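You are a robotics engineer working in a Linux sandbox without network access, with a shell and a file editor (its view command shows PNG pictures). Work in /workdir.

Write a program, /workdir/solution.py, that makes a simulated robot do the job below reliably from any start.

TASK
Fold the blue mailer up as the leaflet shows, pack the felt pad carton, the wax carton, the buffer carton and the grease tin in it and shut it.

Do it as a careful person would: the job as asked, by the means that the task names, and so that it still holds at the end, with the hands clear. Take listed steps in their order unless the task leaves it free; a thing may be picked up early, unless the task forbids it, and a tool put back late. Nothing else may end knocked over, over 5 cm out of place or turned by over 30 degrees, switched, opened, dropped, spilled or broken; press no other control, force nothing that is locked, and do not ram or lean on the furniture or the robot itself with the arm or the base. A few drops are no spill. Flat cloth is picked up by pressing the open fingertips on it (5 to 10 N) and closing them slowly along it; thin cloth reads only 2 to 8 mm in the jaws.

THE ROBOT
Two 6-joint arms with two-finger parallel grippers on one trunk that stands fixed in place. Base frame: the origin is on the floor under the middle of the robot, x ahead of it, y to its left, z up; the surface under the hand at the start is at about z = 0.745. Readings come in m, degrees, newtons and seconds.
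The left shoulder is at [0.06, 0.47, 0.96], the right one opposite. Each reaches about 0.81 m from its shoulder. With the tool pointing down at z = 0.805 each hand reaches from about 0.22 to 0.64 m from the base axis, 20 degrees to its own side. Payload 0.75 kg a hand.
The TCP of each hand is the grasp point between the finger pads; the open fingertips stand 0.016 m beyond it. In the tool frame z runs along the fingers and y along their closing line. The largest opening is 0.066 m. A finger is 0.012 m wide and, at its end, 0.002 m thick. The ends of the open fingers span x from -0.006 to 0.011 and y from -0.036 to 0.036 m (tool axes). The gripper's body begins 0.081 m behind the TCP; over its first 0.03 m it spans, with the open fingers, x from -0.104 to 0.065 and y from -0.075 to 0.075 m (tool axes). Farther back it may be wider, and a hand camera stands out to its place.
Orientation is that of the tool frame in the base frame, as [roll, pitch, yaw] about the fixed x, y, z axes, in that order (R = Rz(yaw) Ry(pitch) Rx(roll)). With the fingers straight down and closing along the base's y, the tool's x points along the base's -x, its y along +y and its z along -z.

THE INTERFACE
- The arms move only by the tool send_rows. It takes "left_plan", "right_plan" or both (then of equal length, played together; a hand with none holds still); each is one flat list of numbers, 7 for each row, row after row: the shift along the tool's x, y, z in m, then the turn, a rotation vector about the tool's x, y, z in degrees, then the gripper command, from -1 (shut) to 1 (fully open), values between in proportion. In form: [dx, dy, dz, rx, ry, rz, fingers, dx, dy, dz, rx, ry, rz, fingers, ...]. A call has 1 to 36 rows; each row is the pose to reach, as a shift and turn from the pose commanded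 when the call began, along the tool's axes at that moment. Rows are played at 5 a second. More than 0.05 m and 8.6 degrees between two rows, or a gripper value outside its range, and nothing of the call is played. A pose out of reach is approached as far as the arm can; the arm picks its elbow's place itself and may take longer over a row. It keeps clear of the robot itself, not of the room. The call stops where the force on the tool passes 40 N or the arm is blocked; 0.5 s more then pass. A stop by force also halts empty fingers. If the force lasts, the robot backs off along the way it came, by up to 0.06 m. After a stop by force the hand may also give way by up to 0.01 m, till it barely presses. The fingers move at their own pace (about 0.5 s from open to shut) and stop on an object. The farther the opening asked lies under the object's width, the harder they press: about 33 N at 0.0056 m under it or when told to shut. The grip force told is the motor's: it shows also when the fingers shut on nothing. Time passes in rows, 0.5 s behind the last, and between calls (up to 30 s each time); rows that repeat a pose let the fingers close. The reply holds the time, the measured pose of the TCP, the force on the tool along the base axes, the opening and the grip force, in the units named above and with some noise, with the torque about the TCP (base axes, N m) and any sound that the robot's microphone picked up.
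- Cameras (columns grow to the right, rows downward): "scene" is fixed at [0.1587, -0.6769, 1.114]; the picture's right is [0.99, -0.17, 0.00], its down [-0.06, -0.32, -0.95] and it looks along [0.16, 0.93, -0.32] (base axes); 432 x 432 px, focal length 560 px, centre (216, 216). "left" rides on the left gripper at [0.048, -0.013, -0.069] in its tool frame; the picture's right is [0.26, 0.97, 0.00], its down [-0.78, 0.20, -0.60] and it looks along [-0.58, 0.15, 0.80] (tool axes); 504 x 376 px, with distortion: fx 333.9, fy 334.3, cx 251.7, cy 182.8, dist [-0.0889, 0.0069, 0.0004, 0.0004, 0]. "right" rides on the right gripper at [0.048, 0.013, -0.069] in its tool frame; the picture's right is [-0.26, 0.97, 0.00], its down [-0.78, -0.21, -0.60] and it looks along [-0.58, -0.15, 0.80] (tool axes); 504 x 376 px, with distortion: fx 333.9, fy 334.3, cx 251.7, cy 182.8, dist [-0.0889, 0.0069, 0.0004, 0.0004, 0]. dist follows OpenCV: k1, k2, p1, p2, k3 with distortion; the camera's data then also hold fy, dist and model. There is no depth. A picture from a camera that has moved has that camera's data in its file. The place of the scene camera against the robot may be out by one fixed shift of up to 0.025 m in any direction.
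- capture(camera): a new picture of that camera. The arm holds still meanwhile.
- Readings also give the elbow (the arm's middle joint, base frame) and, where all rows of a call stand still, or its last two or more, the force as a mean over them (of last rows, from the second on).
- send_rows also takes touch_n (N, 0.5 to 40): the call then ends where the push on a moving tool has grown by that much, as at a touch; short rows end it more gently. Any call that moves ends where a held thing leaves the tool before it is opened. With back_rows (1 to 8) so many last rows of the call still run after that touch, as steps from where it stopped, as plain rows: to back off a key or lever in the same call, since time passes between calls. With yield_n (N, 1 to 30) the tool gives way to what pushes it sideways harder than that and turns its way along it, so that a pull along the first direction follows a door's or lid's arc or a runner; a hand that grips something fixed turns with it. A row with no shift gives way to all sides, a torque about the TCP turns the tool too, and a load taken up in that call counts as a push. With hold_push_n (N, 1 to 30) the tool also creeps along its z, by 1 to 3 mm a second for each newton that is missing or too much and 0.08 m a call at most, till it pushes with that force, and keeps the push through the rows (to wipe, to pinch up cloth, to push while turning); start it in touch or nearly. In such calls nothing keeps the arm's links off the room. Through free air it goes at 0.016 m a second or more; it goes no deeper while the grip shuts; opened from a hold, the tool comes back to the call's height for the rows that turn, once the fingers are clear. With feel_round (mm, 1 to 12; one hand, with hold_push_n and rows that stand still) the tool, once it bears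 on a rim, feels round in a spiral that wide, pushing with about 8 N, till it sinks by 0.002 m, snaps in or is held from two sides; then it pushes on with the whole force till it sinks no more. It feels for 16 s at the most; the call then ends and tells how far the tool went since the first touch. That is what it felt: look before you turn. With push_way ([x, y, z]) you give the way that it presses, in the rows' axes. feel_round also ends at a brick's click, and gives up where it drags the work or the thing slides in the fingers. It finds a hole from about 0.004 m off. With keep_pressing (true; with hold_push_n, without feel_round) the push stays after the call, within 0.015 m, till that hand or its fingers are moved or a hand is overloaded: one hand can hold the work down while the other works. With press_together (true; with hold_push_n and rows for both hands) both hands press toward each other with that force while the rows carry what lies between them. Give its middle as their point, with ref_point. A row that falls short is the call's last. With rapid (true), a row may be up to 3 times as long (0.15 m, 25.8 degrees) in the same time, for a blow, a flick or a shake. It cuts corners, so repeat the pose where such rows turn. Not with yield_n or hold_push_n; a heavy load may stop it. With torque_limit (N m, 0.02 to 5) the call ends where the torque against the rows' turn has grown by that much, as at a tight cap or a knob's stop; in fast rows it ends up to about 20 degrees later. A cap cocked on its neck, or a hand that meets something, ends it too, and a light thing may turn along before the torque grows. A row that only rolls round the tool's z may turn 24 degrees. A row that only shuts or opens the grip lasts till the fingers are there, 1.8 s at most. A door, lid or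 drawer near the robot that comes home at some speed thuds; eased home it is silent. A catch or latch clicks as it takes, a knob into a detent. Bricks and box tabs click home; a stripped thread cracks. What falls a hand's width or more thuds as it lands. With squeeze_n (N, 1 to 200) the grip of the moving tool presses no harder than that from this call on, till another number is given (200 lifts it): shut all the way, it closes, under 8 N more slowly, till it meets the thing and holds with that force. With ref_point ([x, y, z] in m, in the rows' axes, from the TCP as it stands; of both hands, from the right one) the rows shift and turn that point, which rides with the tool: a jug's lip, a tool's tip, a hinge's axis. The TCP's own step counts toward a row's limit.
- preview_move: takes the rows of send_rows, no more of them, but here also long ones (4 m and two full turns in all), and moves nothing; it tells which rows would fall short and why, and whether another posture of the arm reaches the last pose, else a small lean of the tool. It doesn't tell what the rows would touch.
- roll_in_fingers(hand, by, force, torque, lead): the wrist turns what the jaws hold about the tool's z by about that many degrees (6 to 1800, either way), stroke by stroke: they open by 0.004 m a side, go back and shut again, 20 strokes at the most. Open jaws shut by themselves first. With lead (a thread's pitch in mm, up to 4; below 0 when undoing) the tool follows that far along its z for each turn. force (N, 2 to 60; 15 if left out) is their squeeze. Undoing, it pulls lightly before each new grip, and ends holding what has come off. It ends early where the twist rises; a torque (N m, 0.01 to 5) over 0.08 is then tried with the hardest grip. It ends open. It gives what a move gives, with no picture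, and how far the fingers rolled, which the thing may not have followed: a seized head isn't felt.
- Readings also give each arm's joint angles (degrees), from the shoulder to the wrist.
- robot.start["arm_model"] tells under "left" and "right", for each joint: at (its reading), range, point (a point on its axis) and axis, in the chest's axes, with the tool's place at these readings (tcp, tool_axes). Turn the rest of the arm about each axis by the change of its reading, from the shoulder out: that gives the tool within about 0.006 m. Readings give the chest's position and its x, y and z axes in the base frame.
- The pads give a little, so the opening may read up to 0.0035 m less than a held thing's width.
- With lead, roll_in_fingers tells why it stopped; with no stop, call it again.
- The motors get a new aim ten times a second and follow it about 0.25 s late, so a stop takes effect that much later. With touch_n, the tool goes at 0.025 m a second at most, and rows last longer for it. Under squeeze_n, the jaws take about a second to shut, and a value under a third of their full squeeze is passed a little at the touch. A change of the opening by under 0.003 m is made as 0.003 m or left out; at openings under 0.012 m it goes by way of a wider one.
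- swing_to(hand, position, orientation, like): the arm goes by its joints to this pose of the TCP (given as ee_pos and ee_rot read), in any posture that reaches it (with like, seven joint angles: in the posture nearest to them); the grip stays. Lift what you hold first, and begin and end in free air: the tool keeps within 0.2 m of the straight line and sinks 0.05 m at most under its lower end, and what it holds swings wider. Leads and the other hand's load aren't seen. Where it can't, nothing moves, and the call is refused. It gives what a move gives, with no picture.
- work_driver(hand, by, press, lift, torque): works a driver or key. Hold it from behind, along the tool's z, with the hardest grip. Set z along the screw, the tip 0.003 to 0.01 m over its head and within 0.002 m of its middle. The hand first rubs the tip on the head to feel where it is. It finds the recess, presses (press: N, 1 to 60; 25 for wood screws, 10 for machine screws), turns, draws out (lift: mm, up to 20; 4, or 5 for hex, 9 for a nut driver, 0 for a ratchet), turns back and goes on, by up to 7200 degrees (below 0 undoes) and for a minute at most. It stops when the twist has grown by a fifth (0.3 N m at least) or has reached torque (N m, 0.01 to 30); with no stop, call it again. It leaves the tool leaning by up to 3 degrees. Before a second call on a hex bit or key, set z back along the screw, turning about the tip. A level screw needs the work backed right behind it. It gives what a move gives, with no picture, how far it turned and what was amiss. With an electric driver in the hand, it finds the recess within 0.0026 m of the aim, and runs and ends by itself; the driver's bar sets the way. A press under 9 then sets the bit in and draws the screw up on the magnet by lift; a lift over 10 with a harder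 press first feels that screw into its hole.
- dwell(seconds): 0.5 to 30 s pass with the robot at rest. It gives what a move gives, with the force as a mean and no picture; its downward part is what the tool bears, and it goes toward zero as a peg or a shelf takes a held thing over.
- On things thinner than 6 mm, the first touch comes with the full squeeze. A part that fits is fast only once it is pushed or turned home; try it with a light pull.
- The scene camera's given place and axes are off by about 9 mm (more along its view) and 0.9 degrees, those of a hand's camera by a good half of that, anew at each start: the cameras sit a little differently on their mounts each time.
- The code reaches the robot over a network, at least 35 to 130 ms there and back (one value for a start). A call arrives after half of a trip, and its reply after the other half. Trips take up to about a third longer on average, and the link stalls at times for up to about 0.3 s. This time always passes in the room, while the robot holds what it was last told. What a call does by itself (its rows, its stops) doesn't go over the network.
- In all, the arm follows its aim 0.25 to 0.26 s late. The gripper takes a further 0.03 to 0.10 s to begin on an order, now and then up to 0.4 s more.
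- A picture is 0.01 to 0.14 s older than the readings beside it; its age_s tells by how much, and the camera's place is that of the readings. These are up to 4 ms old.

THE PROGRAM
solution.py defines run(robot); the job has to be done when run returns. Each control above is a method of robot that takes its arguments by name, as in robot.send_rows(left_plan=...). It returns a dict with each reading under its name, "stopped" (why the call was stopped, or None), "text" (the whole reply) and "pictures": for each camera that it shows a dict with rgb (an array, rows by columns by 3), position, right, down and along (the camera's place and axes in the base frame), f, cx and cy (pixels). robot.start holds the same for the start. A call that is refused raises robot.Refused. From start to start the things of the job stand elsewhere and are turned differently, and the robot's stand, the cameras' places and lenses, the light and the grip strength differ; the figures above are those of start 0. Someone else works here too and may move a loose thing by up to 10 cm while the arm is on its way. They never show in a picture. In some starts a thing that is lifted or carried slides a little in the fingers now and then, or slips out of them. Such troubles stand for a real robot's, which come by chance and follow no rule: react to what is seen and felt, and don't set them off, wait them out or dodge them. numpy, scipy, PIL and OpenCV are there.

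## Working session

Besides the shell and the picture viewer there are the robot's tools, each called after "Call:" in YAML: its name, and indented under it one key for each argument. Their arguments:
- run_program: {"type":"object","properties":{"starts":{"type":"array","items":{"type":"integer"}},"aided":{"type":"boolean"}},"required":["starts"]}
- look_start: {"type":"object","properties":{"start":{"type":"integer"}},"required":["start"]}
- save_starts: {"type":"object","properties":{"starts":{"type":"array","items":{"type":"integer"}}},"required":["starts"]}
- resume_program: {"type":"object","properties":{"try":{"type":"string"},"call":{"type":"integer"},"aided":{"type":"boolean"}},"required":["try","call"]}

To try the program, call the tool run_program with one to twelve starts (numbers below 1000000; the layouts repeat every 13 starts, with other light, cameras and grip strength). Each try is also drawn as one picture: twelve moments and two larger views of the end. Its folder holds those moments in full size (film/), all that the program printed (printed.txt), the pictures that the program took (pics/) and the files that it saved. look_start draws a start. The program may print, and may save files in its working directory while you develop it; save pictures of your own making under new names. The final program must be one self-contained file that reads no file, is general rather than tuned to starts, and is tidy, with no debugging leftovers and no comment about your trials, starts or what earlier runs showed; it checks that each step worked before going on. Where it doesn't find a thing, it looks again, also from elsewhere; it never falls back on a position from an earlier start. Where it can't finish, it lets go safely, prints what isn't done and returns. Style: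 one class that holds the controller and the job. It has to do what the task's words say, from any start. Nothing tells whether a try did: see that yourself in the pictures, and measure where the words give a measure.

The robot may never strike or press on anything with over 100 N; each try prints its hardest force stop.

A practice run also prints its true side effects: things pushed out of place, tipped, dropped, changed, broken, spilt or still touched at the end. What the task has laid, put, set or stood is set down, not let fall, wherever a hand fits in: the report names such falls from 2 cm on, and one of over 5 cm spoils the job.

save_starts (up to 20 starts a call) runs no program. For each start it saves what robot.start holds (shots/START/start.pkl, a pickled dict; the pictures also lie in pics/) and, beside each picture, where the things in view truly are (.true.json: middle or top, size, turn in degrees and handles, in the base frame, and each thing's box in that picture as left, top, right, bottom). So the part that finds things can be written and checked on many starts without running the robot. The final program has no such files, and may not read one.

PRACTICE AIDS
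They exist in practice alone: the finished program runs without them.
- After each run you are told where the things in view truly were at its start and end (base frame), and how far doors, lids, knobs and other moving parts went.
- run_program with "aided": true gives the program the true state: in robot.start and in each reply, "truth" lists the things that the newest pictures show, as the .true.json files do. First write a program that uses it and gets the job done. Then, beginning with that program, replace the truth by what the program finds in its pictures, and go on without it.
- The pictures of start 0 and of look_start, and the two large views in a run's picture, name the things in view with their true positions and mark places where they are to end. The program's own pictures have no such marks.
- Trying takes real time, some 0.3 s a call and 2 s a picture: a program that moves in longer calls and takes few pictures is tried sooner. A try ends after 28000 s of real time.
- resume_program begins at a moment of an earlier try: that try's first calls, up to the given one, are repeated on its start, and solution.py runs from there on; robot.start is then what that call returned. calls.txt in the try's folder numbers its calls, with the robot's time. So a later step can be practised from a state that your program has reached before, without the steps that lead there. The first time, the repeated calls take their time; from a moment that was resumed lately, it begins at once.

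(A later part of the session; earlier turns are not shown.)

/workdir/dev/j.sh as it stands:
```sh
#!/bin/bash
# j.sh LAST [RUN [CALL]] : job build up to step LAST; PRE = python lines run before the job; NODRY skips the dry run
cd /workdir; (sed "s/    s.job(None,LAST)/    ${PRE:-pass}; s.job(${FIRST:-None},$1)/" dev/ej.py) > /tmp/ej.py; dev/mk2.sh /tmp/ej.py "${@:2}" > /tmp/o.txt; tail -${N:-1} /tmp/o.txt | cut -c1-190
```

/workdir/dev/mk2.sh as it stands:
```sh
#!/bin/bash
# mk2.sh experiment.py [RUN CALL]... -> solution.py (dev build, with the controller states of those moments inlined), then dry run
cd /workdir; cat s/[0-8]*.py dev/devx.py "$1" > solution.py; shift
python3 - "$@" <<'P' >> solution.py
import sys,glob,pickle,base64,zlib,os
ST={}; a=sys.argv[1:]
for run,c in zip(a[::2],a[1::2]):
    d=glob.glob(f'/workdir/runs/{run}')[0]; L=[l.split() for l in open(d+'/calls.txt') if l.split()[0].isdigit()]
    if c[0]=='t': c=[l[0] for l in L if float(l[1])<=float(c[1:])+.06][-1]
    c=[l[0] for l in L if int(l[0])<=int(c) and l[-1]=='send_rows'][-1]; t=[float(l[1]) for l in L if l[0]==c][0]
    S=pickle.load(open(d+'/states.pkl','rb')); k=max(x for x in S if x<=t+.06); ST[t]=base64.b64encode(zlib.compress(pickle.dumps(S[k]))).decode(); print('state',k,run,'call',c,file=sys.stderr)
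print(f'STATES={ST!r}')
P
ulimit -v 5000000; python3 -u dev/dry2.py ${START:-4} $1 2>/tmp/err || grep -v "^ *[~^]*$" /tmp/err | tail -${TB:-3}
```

View /tmp/b.png

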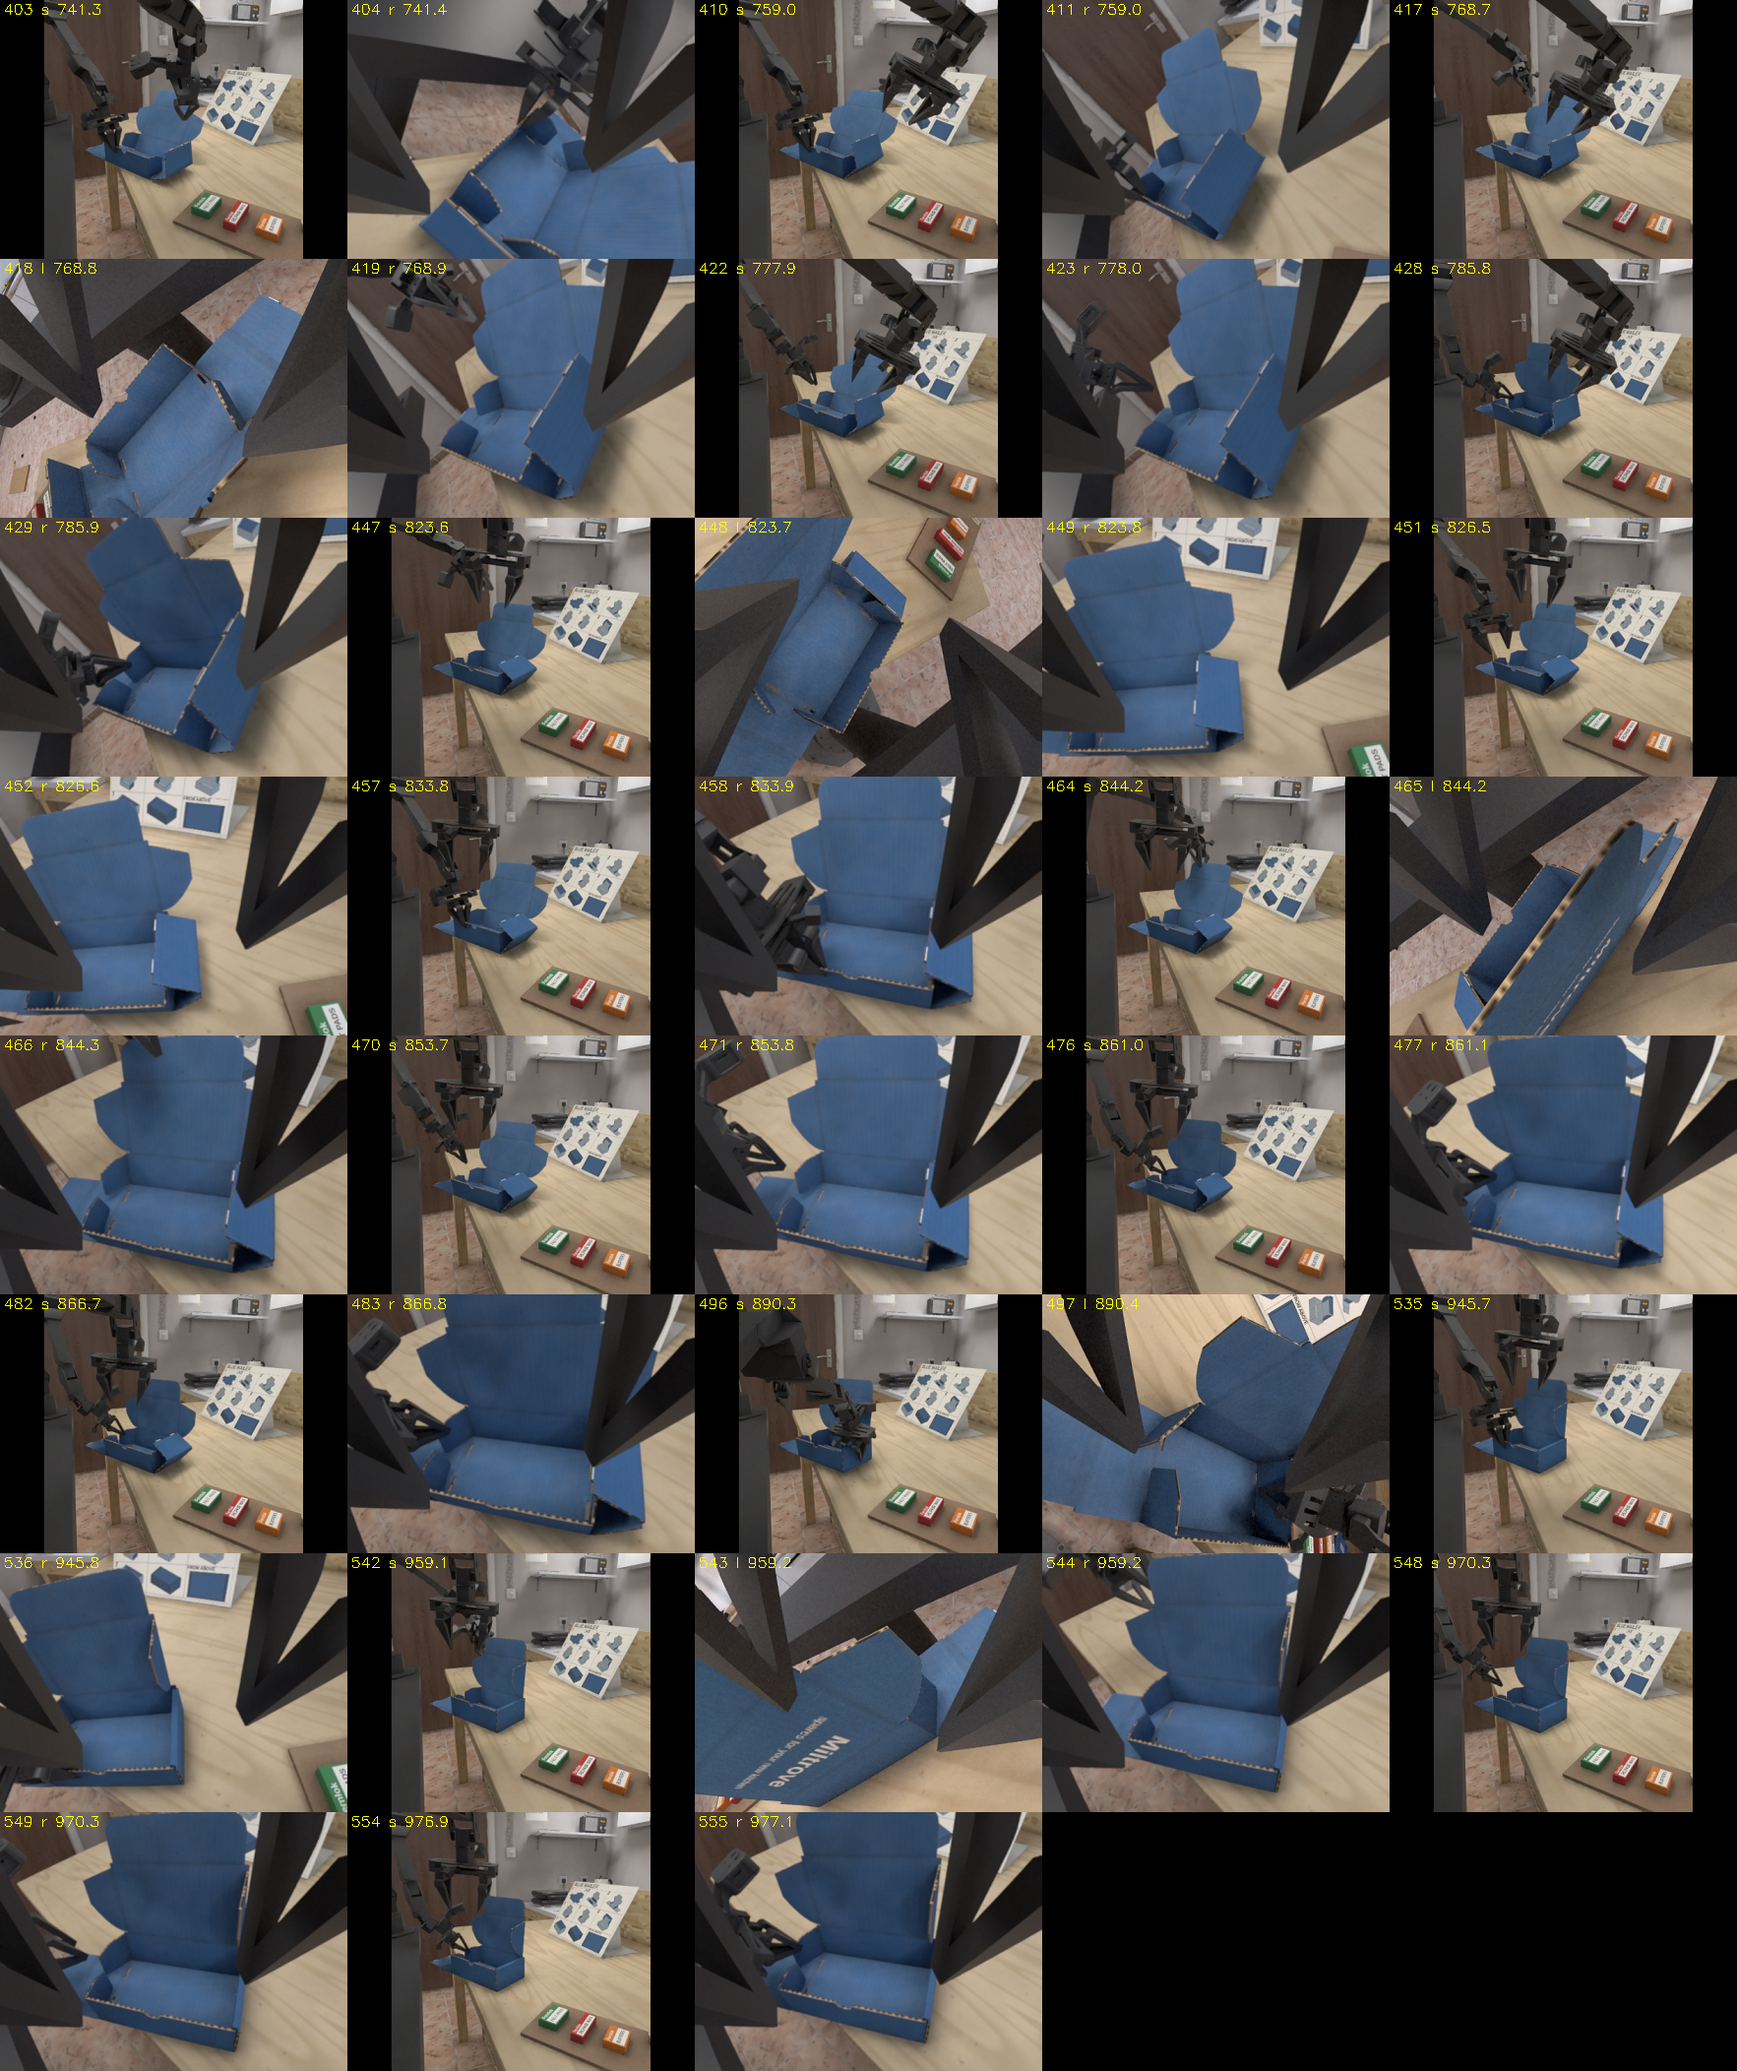

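```bash
cd /workdir && python3 dev/tp.py 126_start52 820 1130 slr 6 0.58; cp /tmp/a.png /tmp/b.png; awk '$2>=850 && $2<=1000 {printf "%s:%s:%s ", $1,$2,substr($4,1,2)}' runs/126_start52/calls.txt
```

```text
39
449:850.0:ca 450:850.1:ca 451:851.4:se 452:852.7:se 453:854.1:se 454:857.0:se 455:858.8:se 456:859.0:ca 457:859.1:ca 458:859.2:ca 459:862.8:se 460:864.8:se 461:864.9:ca 462:865.0:ca 463:867.2:se 464:868.8:se 465:871.8:se 466:873.2:se 467:873.3:ca 468:873.5:ca 469:876.7:se 470:878.6:se 471:879.6:se 472:882.6:se 473:886.0:se 474:888.6:se 475:889.6:se 476:891.0:se 477:892.4:se 478:896.0:se 479:900.4:se 480:900.5:ca 481:900.6:ca 482:905.0:se 483:907.1:se 484:908.8:se 485:909.9:se 486:911.5:se 487:912.9:se 488:914.5:se 489:915.8:se 490:917.4:se 491:918.7:se 492:919.9:se 493:921.1:se 494:922.7:se 495:924.8:se 496:926.4:se 497:927.8:se 498:928.9:se 499:930.2:se 500:932.3:se 501:933.9:se 502:935.4:se 503:937.0:se 504:938.2:se 505:939.4:se 506:941.1:se 507:942.7:se 508:944.3:se 509:945.7:se 510:946.9:se 511:948.0:se 512:948.8:se 513:950.2:se 514:951.6:se 515:952.6:se 516:955.0:se 517:955.1:ca 518:955.2:ca 519:956.5:se 520:957.8:se 521:959.2:se 522:964.3:se 523:966.1:se 524:966.2:ca 525:966.3:ca 526:966.4:ca 527:971.9:se 528:975.5:se 529:976.4:se 530:976.5:ca 531:976.6:ca 532:978.7:se 533:980.3:se 534:982.1:se 535:983.5:se 536:983.6:ca 537:983.7:ca 538:987.2:se 539:989.2:se 540:990.2:se 541:993.2:se 542:997.1:se 543:998.7:se 544:999.5:se 
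```

View /tmp/b.png

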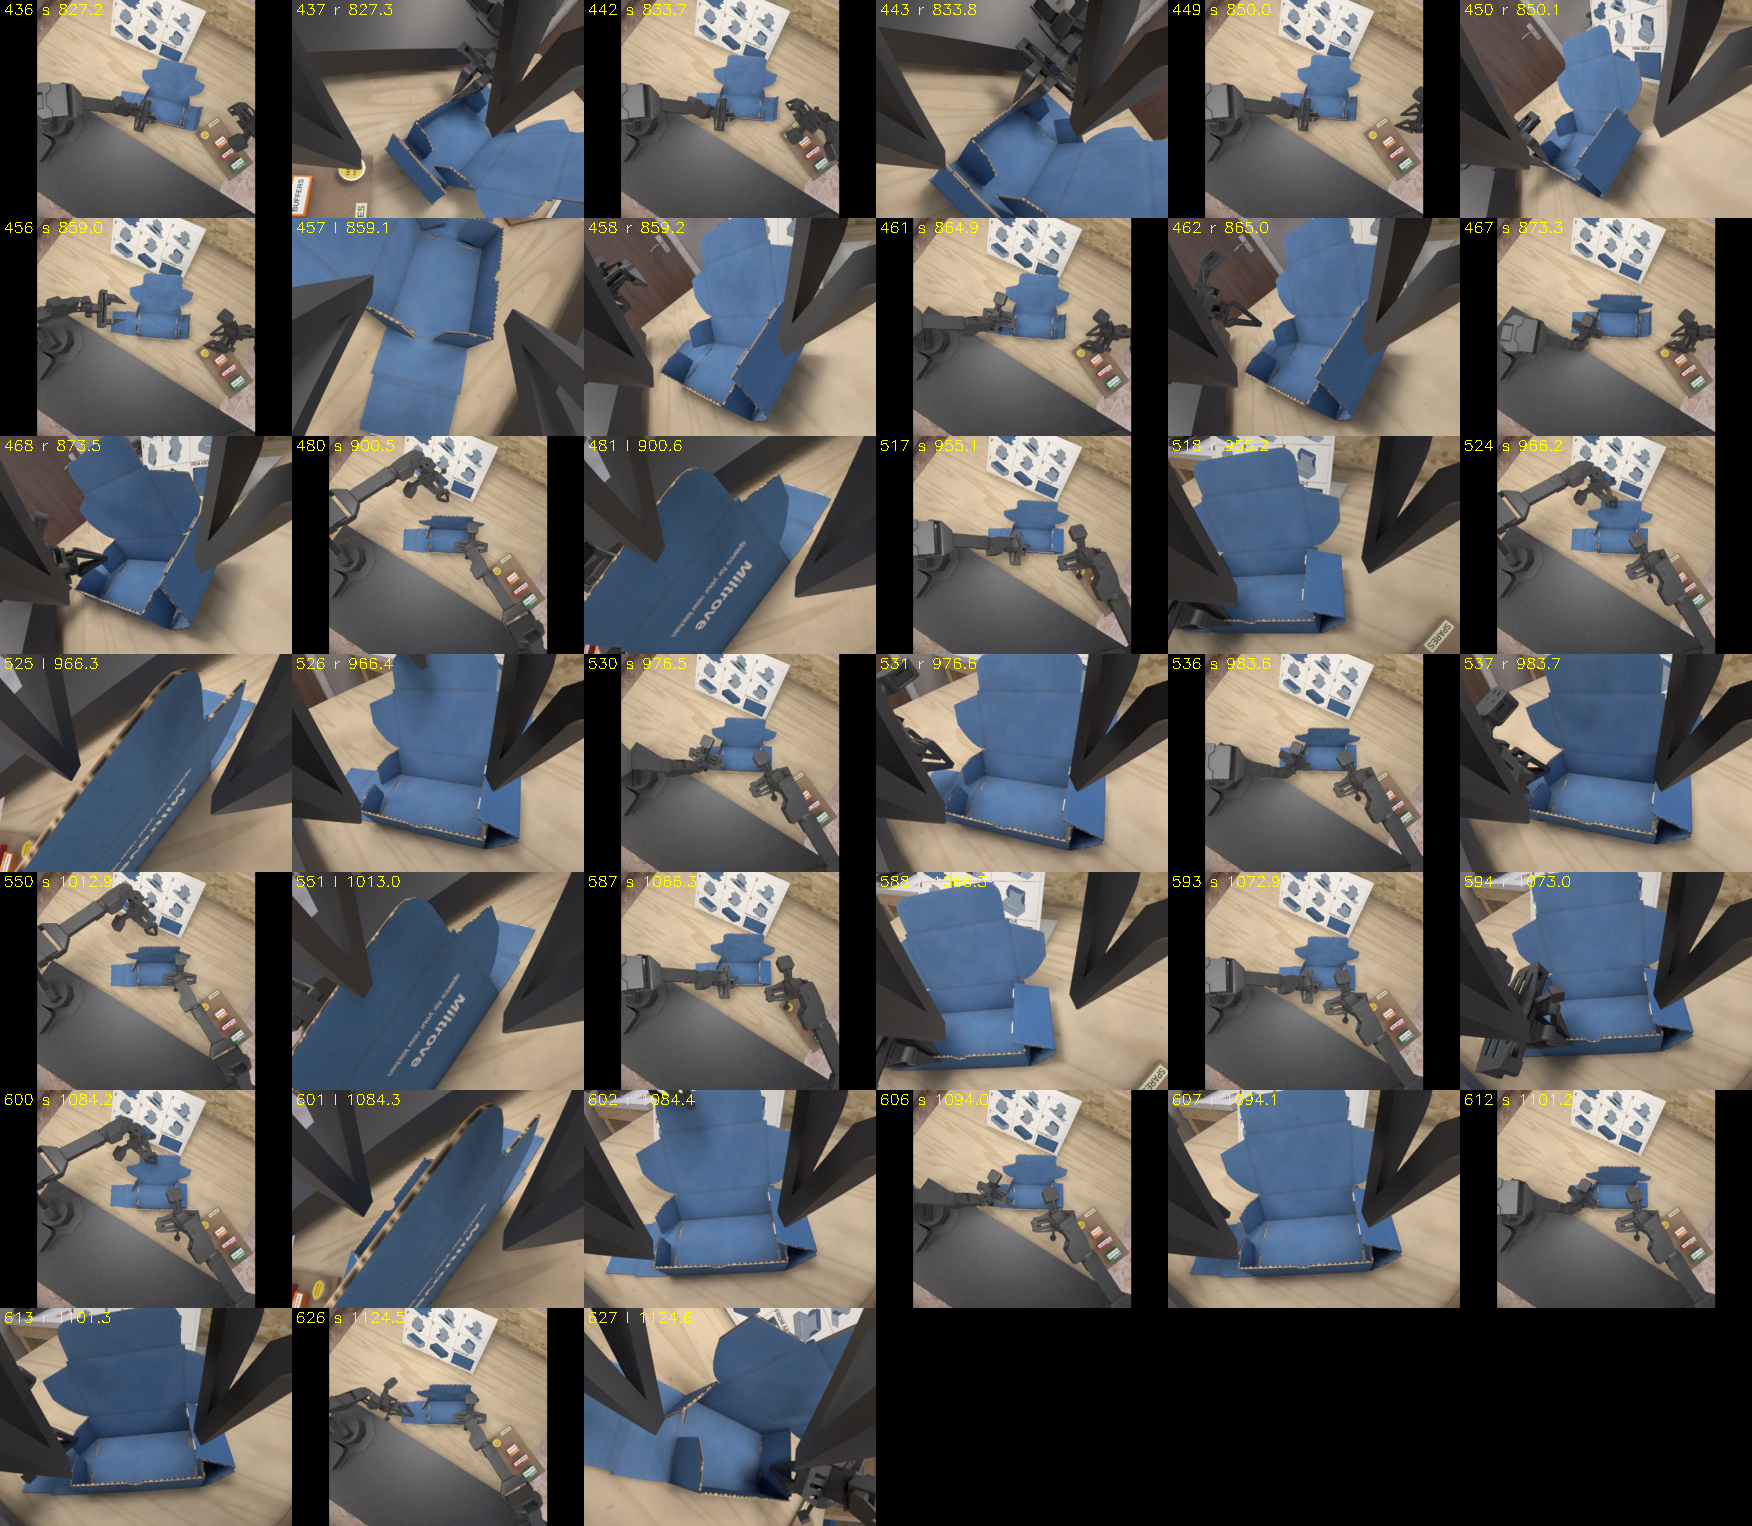

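```bash
cd /workdir && for r in 116_start3 117_start9 117_start10 117_start11 117_start12 118_start35 118_start38 121_start41 121_start42 121_start43 121_start51; do echo "## $r"; awk '/== 8 /{f=1} /== 9 /{f=0} f' runs/$r/trace.txt | grep -E "upright|past wing|stood|rolled|pinch r|sq|TROUBLE" | cut -c1-150; done
```

```text
## 116_start3
## 117_start9
## 117_start10
@789.0 upright l 26,113,40 e 1,2,-4 F 2,5,19 w2.0  M377,127,28 lfe=86 bw=92
   TROUBLE @799.2  M381,134,30 rwt=51 riw=4 row=41 rbe=88 rfe=88
@858.7 upright l 25,115,41 e -0,1,-3 F 2,6,19 w2.0  M383,132,31 bw=92
   TROUBLE @867.9  M386,138,33 t1 rwt=53
@924.0 upright l 25,117,41 e -1,2,-3 F 1,7,20 w2.0  M387,138,33 t1 bw=92
   TROUBLE @940.3  M364,135,23 lbe=72 lfe=87 row=40
@1004.9 upright l 25,115,42 e -1,1,-2 F 2,5,19 w2.0  M378,127,30 t1 lbe=68 bw=92
   TROUBLE @1014.3  M381,132,31 t1 rwt=54
@1071.3 upright l 26,118,40 e -1,2,-4 F 2,6,19 w2.0  M383,130,32 t1 bw=92
   TROUBLE @1080.9  M386,135,33 t1
## 117_start11
@775.1 upright l 25,112,40 e -0,1,-4 F 2,5,18 w2.0  M377,123,29 lbe=71 bw=92
   TROUBLE @787.0  M379,128,30 rwt=54 riw=-2 row=42 rbe=88
@842.5 upright l 26,115,40 e -0,1,-3 F 3,4,15 w2.0  M384,127,31 t1 lbe=67 bw=92
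   TROUBLE @852.0  M384,131,32 t1 lbe=69 rwt=56
@916.0 upright l 26,115,41 e -0,1,-2 F 2,6,18 w2.0  M385,129,33 lbe=68 bw=92
   TROUBLE @930.7  M370,125,26 t1 lbe=70 row=41 rbe=88
@986.8 upright l 27,116,40 e 1,1,-3 F 5,1,14 w2.0  M372,126,28 t1 bw=92
   TROUBLE @995.6  M373,133,29 t1
@1058.9 upright l 27,118,40 e -0,1,-3 F 4,0,14 w2.0  M374,121,28 t1 bw=92
   TROUBLE @1067.8  M371,126,27 t1 lbe=65
## 117_start12
## 118_start35
## 118_start38
@792.9 upright l 29,111,47 e 0,0,1 F 1,7,15 w2.0  M378,128,30 t1 lbe=71 bw=86
@800.1 past wing r -15,-133,64 e -3,12,5 F -11,-2,3 w66.0  M378,128,30 t1 rwt=78 riw=3 row=53 rbe=84
@812.4 pinch r -8,-102,18 e 4,-10,4 F -7,-9,8 w8.7  M379,129,31 t1 row=90 riw=110 rwt=70 rbe=90 rfe=-50
@845.6 sq22 rock6 r -15,-96,14 e -2,-0,-1 F -8,-7,5 w8.3  M365,141,30 riw=100 rwt=81 fw=89 heard: click, click
## 121_start41
@812.8 upright l 32,114,47 e 3,2,-0 F 2,5,13 w1.8  M385,128,30 lbe=71 bw=84
@820.1 past wing r -12,-140,63 e -0,6,4 F -10,-2,4 w65.8  rwt=72 riw=2 row=56 rfe=89 rbe=83
@843.5 pinch r -8,-103,14 e 4,-12,0 F 2,-2,6 w8.8  M385,129,31 row=90 riw=111 rwt=69
@874.4 sq22 rock6 r -13,-99,13 e -2,0,-1 F -11,-7,6 w8.4  M378,137,29 riw=101 rwt=80 fw=89
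@875.7 sq22 rock4 r -13,-99,13 e -2,0,-2 F -11,-7,9 w8.8  M378,138,29 heard: click, click
## 121_start42
@758.4 upright l 33,112,47 e 4,0,0 F 3,7,15 w1.7  M373,121,28 lbe=70 bw=84
@765.1 past wing r -12,-143,62 e 0,3,3 F -11,-3,4 w66.0  rwt=63 riw=9 row=54 rfe=88 rbe=83
@785.6 pinch r -8,-102,13 e 4,-10,-1 F -4,-6,6 w8.6  M375,122,30 row=90 riw=118 rwt=62
@816.0 sq22 rock6 r -14,-99,11 e -1,-0,-1 F -12,-7,7 w8.3  M370,130,28 riw=106 rwt=74 fw=88
@817.1 sq22 rock4 r -14,-100,11 e -1,-0,-2 F -11,-7,9 w8.6  riw=102 rwt=78
@818.3 sq22 rock4 r -13,-100,11 e -0,-1,-2 F -13,-9,10 w9.2  M371,130,28 riw=100 rwt=80 heard: click, click
## 121_start43
@753.2 upright l 28,112,45 e -1,1,-2 F 1,-2,8 w2.0  M387,128,29 lbe=72 bw=87
@759.9 past wing r -13,-141,62 e -1,4,3 F -11,-1,4 w66.0  M386,128,29 rwt=66 riw=9 row=51 rfe=89 rbe=85
@783.1 pinch r -12,-97,13 e -0,-5,-1 F -6,-5,2 w8.9  M385,132,28 row=90 riw=112 lbe=76 rwt=68
@814.5 sq22 rock6 r -16,-99,10 e -1,1,-2 F -9,-6,6 w8.4  M382,136,28 riw=100 rwt=80 fw=89 heard: click, click
## 121_start51
@755.8 upright l 31,111,48 e 1,-1,1 F 2,8,16 w1.9  M379,130,29 t1 lfe=84 bw=85
@762.4 past wing r -12,-142,63 e 0,3,4 F -10,-2,3 w65.6  M379,129,29 rwt=72 row=52 rfe=87 rbe=83
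@783.6 pinch r -9,-102,15 e 3,-11,1 F -14,-11,5 w8.6  M382,131,30 row=90 riw=117
@815.4 sq22 rock6 r -14,-99,13 e -2,0,-2 F -11,-6,6 w8.6  M377,139,29 riw=104 rwt=76 fw=88
@816.6 sq22 rock4 r -14,-99,13 e -2,-0,-2 F -9,-6,7 w9.0  riw=101 rwt=80 heard: click, click
```

```bash
cd /workdir && cat dev/ej.py; START=6 N=2 dev/j.sh 8
```

```text
def exp(s):
    if s.fake:
        s.seek_blank=lambda:s.at(360,341,26); s.calibrate=lambda n:s.bearings.append((s.place.copy(),[])) or True; s.table_end=-400
        if 'board' not in s.things: s.mark('board',np.array([453,-15,-11.]),*BOARD)
        def sg(n):
            b=s.things['board']
            for (k,g),(u,v) in zip(GOODS.items(),((-98,0),(-30,0),(36,0),(106,42))):
                if k in n: s.mark(k,np.r_[s.to_base([u,v,0],b)[:2],b[2]+90],*g[:2],27)
            s.mark('board',b,*BOARD)
        s.survey_goods=sg
        pe=s.pry_ear
        def pry(h,e,p): pe(h,e,p); s.angles[f'{h} {e} ear']=12
        s.pry_ear=pry; ck=s.click_side
        def cl(h): ck(h); s.clicked=True
        s.click_side=cl
        def li(n):
            for k in n: s.mark(k,np.r_[s.to_base([*SLOTS[k],0])[:2],s.place[2]],*GOODS[k][:2],21)
            return []
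        s.look_inside=li
    s.job(None,LAST)
DONE @0
dry ok: robot 509 s, cpu 17.0 s, max rotvec step 7.9
```

Call:
run_program:
  starts: [52,64,65,77]
  aided: true

```text
start 52: the program ran to its end; ended at 1361 s after 762 calls; force stops 0; side effects: spares kit was pushed out of place; spares box front is still touched; picture: runs/127_start52/film.png
truly, at the start (base frame, m): blue mailer middle [0.284, 0.305, 0.746], turned -96.0 degrees; felt pad carton middle [0.331, -0.221, 0.763], turned 160.0 degrees; blue mailer inside top [0.288, 0.305, 0.748], turned -96.0 degrees; wax carton middle [0.354, -0.157, 0.763], turned 160.0 degrees; buffer carton middle [0.377, -0.095, 0.763], turned 160.0 degrees; grease tin middle [0.361, -0.015, 0.763], turned 160.0 degrees; spares board middle [0.364, -0.129, 0.749], turned 160.0 degrees; blue mailer back wall middle [0.377, 0.295, 0.746], turned to -0.0 degrees (shut 90.0, open 0.0); blue mailer lid middle [0.469, 0.285, 0.746], turned to -0.0 degrees (shut 90.0, open 0.0); blue mailer left back ear middle [0.39, 0.422, 0.746], turned to 0.0 degrees (shut 90.0, open 0.0); blue mailer left lid wing middle [0.482, 0.4, 0.746], turned to 0.0 degrees (shut 90.0, open 0.0); blue mailer right inner wall middle [0.261, 0.099, 0.746], turned to 0.0 degrees (shut 90.0, open 0.0); blue mailer left outer wall middle [0.299, 0.44, 0.746], turned to 0.0 degrees (shut 90.0, open 0.0); blue mailer right back ear middle [0.362, 0.168, 0.746], turned to 0.0 degrees (shut 90.0, open 0.0); blue mailer right lid wing middle [0.457, 0.169, 0.746], turned to 0.0 degrees (shut 90.0, open 0.0); blue mailer tuck flap middle [0.557, 0.275, 0.746], turned to -0.0 degrees (shut 90.0, open 0.0)
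truly, at the end (base frame, m): blue mailer middle [0.344, 0.147, 0.748], turned -67.0 degrees; felt pad carton middle [0.33, -0.348, 0.763], turned 157.0 degrees; blue mailer inside top [0.348, 0.149, 0.749], turned -67.0 degrees; wax carton middle [0.357, -0.285, 0.763], turned 157.0 degrees; buffer carton middle [0.382, -0.225, 0.763], turned 158.0 degrees; grease tin middle [0.37, -0.142, 0.763], turned 157.0 degrees; blue mailer front wall middle [0.288, 0.124, 0.78], turned to 90.3 degrees (shut 90.0, open 0.0); blue mailer left front ear middle [0.273, 0.23, 0.778], turned to 83.1 degrees (shut 90.0, open 0.0); blue mailer left back ear middle [0.339, 0.261, 0.781], turned to 75.6 degrees (shut 90.0, open 0.0); blue mailer left outer wall middle [0.292, 0.273, 0.747], turned to 0.9 degrees (shut 90.0, open 0.0); blue mailer back wall middle [0.404, 0.173, 0.78], turned to 83.3 degrees (shut 90.0, open 0.0); blue mailer right front ear middle [0.351, 0.042, 0.78], turned to 89.6 degrees (shut 90.0, open 0.0); blue mailer right inner wall middle [0.381, 0.059, 0.784], turned to 104.6 degrees (shut 90.0, open 0.0); blue mailer right wall top middle [0.383, 0.056, 0.815], turned to 74.5 degrees (shut 90.0, open 0.0); blue mailer left wall top middle [0.278, 0.306, 0.747], turned to 0.6 degrees (shut 90.0, open 0.0); blue mailer right outer wall middle [0.384, 0.052, 0.782], turned to 89.8 degrees (shut 90.0, open 0.0)
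truly, parts that move: blue mailer back wall turns from 90 (shut) to 0 (open) degrees: -0 at the start, -0 to 147.5 on the way, 83.3 at the end; blue mailer lid turns from 90 (shut) to 0 (open) degrees: -0 at the start, -3.3 to 1.2 on the way, -2.8 at the end; blue mailer left back ear turns from 90 (shut) to 0 (open) degrees: 0 at the start, -30.8 to 147.5 on the way, 75.6 at the end; blue mailer left lid wing turns from 90 (shut) to 0 (open) degrees: 0 at the start, 0 to 1.2 on the way, 1 at the end; blue mailer right inner wall turns from 90 (shut) to 0 (open) degrees: 0 at the start, -0.9 to 121.1 on the way, 104.6 at the end; blue mailer left outer wall turns from 90 (shut) to 0 (open) degrees: 0 at the start, 0 to 6.7 on the way, 0.9 at the end; blue mailer right back ear turns from 90 (shut) to 0 (open) degrees: 0 at the start, -9.6 to 145.7 on the way, 89.7 at the end; blue mailer right lid wing turns from 90 (shut) to 0 (open) degrees: 0 at the start, 0 to 109.5 on the way, 64.4 at the end
 M344,147,23 t1 low=1 bw=83 riw=105

start 64: the program ran to its end; ended at 891 s after 495 calls; force stops 1, the hardest at 40 N; side effects: spares kit was pushed out of place; spares box front is still touched; picture: runs/127_start64/film.png
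truly, at the start (base frame, m): blue mailer middle [0.431, 0.313, 0.746], turned -71.0 degrees; felt pad carton middle [0.464, -0.048, 0.763], turned 46.0 degrees; blue mailer inside top [0.435, 0.315, 0.748], turned -71.0 degrees; wax carton middle [0.513, -0.095, 0.763], turned 46.0 degrees; buffer carton middle [0.56, -0.141, 0.763], turned 46.0 degrees; grease tin middle [0.64, -0.159, 0.763], turned 46.0 degrees; blue mailer right front ear middle [0.385, 0.163, 0.746], turned to -0.0 degrees (shut 90.0, open 0.0); blue mailer front wall middle [0.342, 0.283, 0.746], turned to 0.0 degrees (shut 90.0, open 0.0); blue mailer right outer wall middle [0.475, 0.185, 0.746], turned to 0.0 degrees (shut 90.0, open 0.0); blue mailer right wall top middle [0.487, 0.151, 0.746], turned to 0.0 degrees (shut 90.0, open 0.0); blue mailer right inner wall middle [0.499, 0.117, 0.746], turned to 0.0 degrees (shut 90.0, open 0.0); blue mailer right back ear middle [0.56, 0.223, 0.746], turned to 0.0 degrees (shut 90.0, open 0.0); blue mailer left front ear middle [0.302, 0.404, 0.746], turned to -0.0 degrees (shut 90.0, open 0.0); blue mailer back wall middle [0.52, 0.344, 0.746], turned to -0.0 degrees (shut 90.0, open 0.0); blue mailer left outer wall middle [0.387, 0.442, 0.746], turned to 0.0 degrees (shut 90.0, open 0.0); blue mailer left wall top middle [0.375, 0.476, 0.746], turned to 0.0 degrees (shut 90.0, open 0.0)
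truly, at the end (base frame, m): blue mailer middle [0.379, 0.14, 0.747], turned -61.0 degrees; felt pad carton middle [0.443, -0.18, 0.763], turned 36.0 degrees; blue mailer inside top [0.382, 0.141, 0.749], turned -61.0 degrees; wax carton middle [0.483, -0.235, 0.763], turned 36.0 degrees; buffer carton middle [0.522, -0.289, 0.763], turned 36.0 degrees; grease tin middle [0.597, -0.32, 0.763], turned 36.0 degrees; blue mailer front wall middle [0.324, 0.11, 0.779], turned to 88.9 degrees (shut 90.0, open 0.0); blue mailer left back ear middle [0.357, 0.251, 0.778], turned to 72.3 degrees (shut 90.0, open 0.0); blue mailer left outer wall middle [0.314, 0.259, 0.747], turned to 0.1 degrees (shut 90.0, open 0.0); blue mailer back wall middle [0.432, 0.169, 0.78], turned to 90.9 degrees (shut 90.0, open 0.0); blue mailer lid middle [0.431, 0.169, 0.873], turned to -1.0 degrees (shut 90.0, open 0.0); blue mailer right front ear middle [0.396, 0.035, 0.779], turned to 89.5 degrees (shut 90.0, open 0.0); blue mailer left wall top middle [0.296, 0.29, 0.747], turned to 0.0 degrees (shut 90.0, open 0.0); blue mailer left lid wing middle [0.375, 0.27, 0.873], turned to 1.2 degrees (shut 90.0, open 0.0); blue mailer right inner wall middle [0.425, 0.055, 0.782], turned to 99.3 degrees (shut 90.0, open 0.0); blue mailer right wall top middle [0.426, 0.052, 0.813], turned to 80.0 degrees (shut 90.0, open 0.0)
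truly, parts that move: blue mailer right front ear turns from 90 (shut) to 0 (open) degrees: -0 at the start, -9.1 to 168.2 on the way, 89.5 at the end; blue mailer front wall turns from 90 (shut) to 0 (open) degrees: 0 at the start, 0 to 148.1 on the way, 88.9 at the end; blue mailer right outer wall turns from 90 (shut) to 0 (open) degrees: 0 at the start, 0 to 90.4 on the way, 89.7 at the end; blue mailer right wall top turns from 90 (shut) to 0 (open) degrees: 0 at the start, 0 to 94.1 on the way, 80 at the end; blue mailer right inner wall turns from 90 (shut) to 0 (open) degrees: 0 at the start, -0.1 to 116.7 on the way, 99.3 at the end; blue mailer right back ear turns from 90 (shut) to 0 (open) degrees: 0 at the start, -9.9 to 147.4 on the way, 89.9 at the end; blue mailer left front ear turns from 90 (shut) to 0 (open) degrees: -0 at the start, -34 to 161.4 on the way, 83.2 at the end; blue mailer back wall turns from 90 (shut) to 0 (open) degrees: -0 at the start, -0 to 147.8 on the way, 90.9 at the end
DONE @890

start 65: the program ran to its end; ended at 971 s after 501 calls; force stops 3, the hardest at 40 N; side effects: spares kit was pushed out of place; spares box front is still touched; picture: runs/127_start65/film.png
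truly, at the start (base frame, m): blue mailer middle [0.284, 0.305, 0.746], turned -96.0 degrees; felt pad carton middle [0.331, -0.221, 0.763], turned 160.0 degrees; blue mailer inside top [0.288, 0.305, 0.748], turned -96.0 degrees; wax carton middle [0.354, -0.157, 0.763], turned 160.0 degrees; buffer carton middle [0.376, -0.095, 0.763], turned 160.0 degrees; grease tin middle [0.361, -0.015, 0.763], turned 160.0 degrees; spares board middle [0.364, -0.129, 0.749], turned 160.0 degrees; blue mailer right back ear middle [0.362, 0.168, 0.746], turned to 0.0 degrees (shut 90.0, open 0.0); blue mailer back wall middle [0.377, 0.295, 0.746], turned to -0.0 degrees (shut 90.0, open 0.0); blue mailer right inner wall middle [0.261, 0.099, 0.746], turned to 0.0 degrees (shut 90.0, open 0.0); blue mailer right outer wall middle [0.269, 0.17, 0.746], turned to 0.0 degrees (shut 90.0, open 0.0); blue mailer right wall top middle [0.265, 0.134, 0.746], turned to 0.0 degrees (shut 90.0, open 0.0); blue mailer right lid wing middle [0.457, 0.169, 0.746], turned to 0.0 degrees (shut 90.0, open 0.0); blue mailer lid middle [0.469, 0.284, 0.746], turned to -0.0 degrees (shut 90.0, open 0.0); blue mailer right front ear middle [0.177, 0.189, 0.746], turned to -0.0 degrees (shut 90.0, open 0.0); blue mailer front wall middle [0.19, 0.315, 0.746], turned to 0.0 degrees (shut 90.0, open 0.0)
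truly, at the end (base frame, m): blue mailer middle [0.379, 0.141, 0.747], turned -60.0 degrees; felt pad carton middle [0.336, -0.36, 0.763], turned 159.0 degrees; blue mailer inside top [0.382, 0.143, 0.748], turned -60.0 degrees; wax carton middle [0.36, -0.296, 0.763], turned 159.0 degrees; buffer carton middle [0.384, -0.235, 0.763], turned 160.0 degrees; grease tin middle [0.37, -0.154, 0.763], turned 159.0 degrees; blue mailer front wall middle [0.325, 0.11, 0.779], turned to 88.4 degrees (shut 90.0, open 0.0); blue mailer left outer wall middle [0.311, 0.259, 0.747], turned to 0.1 degrees (shut 90.0, open 0.0); blue mailer back wall middle [0.433, 0.172, 0.779], turned to 89.0 degrees (shut 90.0, open 0.0); blue mailer lid middle [0.434, 0.172, 0.871], turned to 0.3 degrees (shut 90.0, open 0.0); blue mailer right front ear middle [0.398, 0.037, 0.778], turned to 89.5 degrees (shut 90.0, open 0.0); blue mailer left wall top middle [0.294, 0.29, 0.747], turned to -0.0 degrees (shut 90.0, open 0.0); blue mailer right inner wall middle [0.427, 0.057, 0.781], turned to 98.7 degrees (shut 90.0, open 0.0); blue mailer left lid wing middle [0.376, 0.273, 0.872], turned to 1.2 degrees (shut 90.0, open 0.0); blue mailer right wall top middle [0.429, 0.054, 0.812], turned to 80.6 degrees (shut 90.0, open 0.0); blue mailer right outer wall middle [0.43, 0.051, 0.779], turned to 89.6 degrees (shut 90.0, open 0.0)
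truly, parts that move: blue mailer right back ear turns from 90 (shut) to 0 (open) degrees: 0 at the start, -10 to 146.2 on the way, 89.9 at the end; blue mailer back wall turns from 90 (shut) to 0 (open) degrees: -0 at the start, -0 to 147.7 on the way, 89 at the end; blue mailer right inner wall turns from 90 (shut) to 0 (open) degrees: 0 at the start, -0.1 to 120.5 on the way, 98.7 at the end; blue mailer right outer wall turns from 90 (shut) to 0 (open) degrees: 0 at the start, 0 to 90.4 on the way, 89.6 at the end; blue mailer right wall top turns from 90 (shut) to 0 (open) degrees: 0 at the start, -0.8 to 93.7 on the way, 80.6 at the end; blue mailer right lid wing turns from 90 (shut) to 0 (open) degrees: 0 at the start, 0 to 6.9 on the way, 6.9 at the end; blue mailer lid turns from 90 (shut) to 0 (open) degrees: -0 at the start, -0.3 to 1.1 on the way, 0.3 at the end; blue mailer right front ear turns from 90 (shut) to 0 (open) degrees: -0 at the start, -9.9 to 167.3 on the way, 89.5 at the end
DONE @970

start 77: the program ran to its end; ended at 977 s after 509 calls; force stops 0; side effects: spares kit was pushed out of place; spares box front is still touched; picture: runs/127_start77/film.png
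truly, at the start (base frame, m): blue mailer middle [0.431, 0.313, 0.746], turned -71.0 degrees; felt pad carton middle [0.464, -0.048, 0.763], turned 46.0 degrees; blue mailer inside top [0.435, 0.315, 0.748], turned -71.0 degrees; wax carton middle [0.513, -0.095, 0.763], turned 46.0 degrees; buffer carton middle [0.56, -0.141, 0.763], turned 46.0 degrees; grease tin middle [0.64, -0.159, 0.763], turned 46.0 degrees; blue mailer right front ear middle [0.385, 0.163, 0.746], turned to -0.0 degrees (shut 90.0, open 0.0); blue mailer front wall middle [0.342, 0.283, 0.746], turned to 0.0 degrees (shut 90.0, open 0.0); blue mailer right outer wall middle [0.475, 0.185, 0.746], turned to 0.0 degrees (shut 90.0, open 0.0); blue mailer right wall top middle [0.487, 0.151, 0.746], turned to 0.0 degrees (shut 90.0, open 0.0); spares board middle [0.534, -0.116, 0.749], turned 46.0 degrees; blue mailer right inner wall middle [0.499, 0.117, 0.746], turned to 0.0 degrees (shut 90.0, open 0.0); blue mailer left front ear middle [0.302, 0.404, 0.746], turned to -0.0 degrees (shut 90.0, open 0.0); blue mailer right back ear middle [0.56, 0.223, 0.746], turned to 0.0 degrees (shut 90.0, open 0.0); blue mailer back wall middle [0.52, 0.344, 0.746], turned to -0.0 degrees (shut 90.0, open 0.0); blue mailer left outer wall middle [0.387, 0.442, 0.746], turned to 0.0 degrees (shut 90.0, open 0.0)
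truly, at the end (base frame, m): blue mailer middle [0.365, 0.148, 0.749], turned -63.0 degrees; felt pad carton middle [0.438, -0.178, 0.763], turned 38.0 degrees; blue mailer inside top [0.369, 0.149, 0.751], turned -63.0 degrees; wax carton middle [0.48, -0.231, 0.763], turned 39.0 degrees; buffer carton middle [0.522, -0.282, 0.763], turned 39.0 degrees; blue mailer front wall middle [0.31, 0.12, 0.779], turned to 91.2 degrees (shut 90.0, open 0.0); blue mailer left front ear middle [0.287, 0.225, 0.776], turned to 81.6 degrees (shut 90.0, open 0.0); blue mailer left back ear middle [0.346, 0.258, 0.78], turned to 75.9 degrees (shut 90.0, open 0.0); blue mailer left outer wall middle [0.303, 0.269, 0.747], turned to 0.7 degrees (shut 90.0, open 0.0); blue mailer back wall middle [0.419, 0.176, 0.784], turned to 89.8 degrees (shut 90.0, open 0.0); blue mailer lid middle [0.416, 0.177, 0.877], turned to -1.3 degrees (shut 90.0, open 0.0); blue mailer right inner wall middle [0.408, 0.061, 0.785], turned to 99.2 degrees (shut 90.0, open 0.0); blue mailer left wall top middle [0.287, 0.301, 0.747], turned to 0.6 degrees (shut 90.0, open 0.0); blue mailer right wall top middle [0.408, 0.059, 0.817], turned to 81.1 degrees (shut 90.0, open 0.0); blue mailer right outer wall middle [0.411, 0.056, 0.784], turned to 89.7 degrees (shut 90.0, open 0.0); blue mailer left lid wing middle [0.363, 0.28, 0.875], turned to 1.2 degrees (shut 90.0, open 0.0)
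truly, parts that move: blue mailer right front ear turns from 90 (shut) to 0 (open) degrees: -0 at the start, -9.8 to 168.7 on the way, 89.6 at the end; blue mailer front wall turns from 90 (shut) to 0 (open) degrees: 0 at the start, 0 to 148.3 on the way, 91.2 at the end; blue mailer right outer wall turns from 90 (shut) to 0 (open) degrees: 0 at the start, 0 to 90.4 on the way, 89.7 at the end; blue mailer right wall top turns from 90 (shut) to 0 (open) degrees: 0 at the start, -1.3 to 110.6 on the way, 81.1 at the end; blue mailer right inner wall turns from 90 (shut) to 0 (open) degrees: 0 at the start, -0.1 to 121.4 on the way, 99.2 at the end; blue mailer left front ear turns from 90 (shut) to 0 (open) degrees: -0 at the start, -34.1 to 159.1 on the way, 81.6 at the end; blue mailer right back ear turns from 90 (shut) to 0 (open) degrees: 0 at the start, -10.1 to 150.8 on the way, 89.6 at the end; blue mailer back wall turns from 90 (shut) to 0 (open) degrees: -0 at the start, -0 to 147.7 on the way, 89.8 at the end
DONE @976
```

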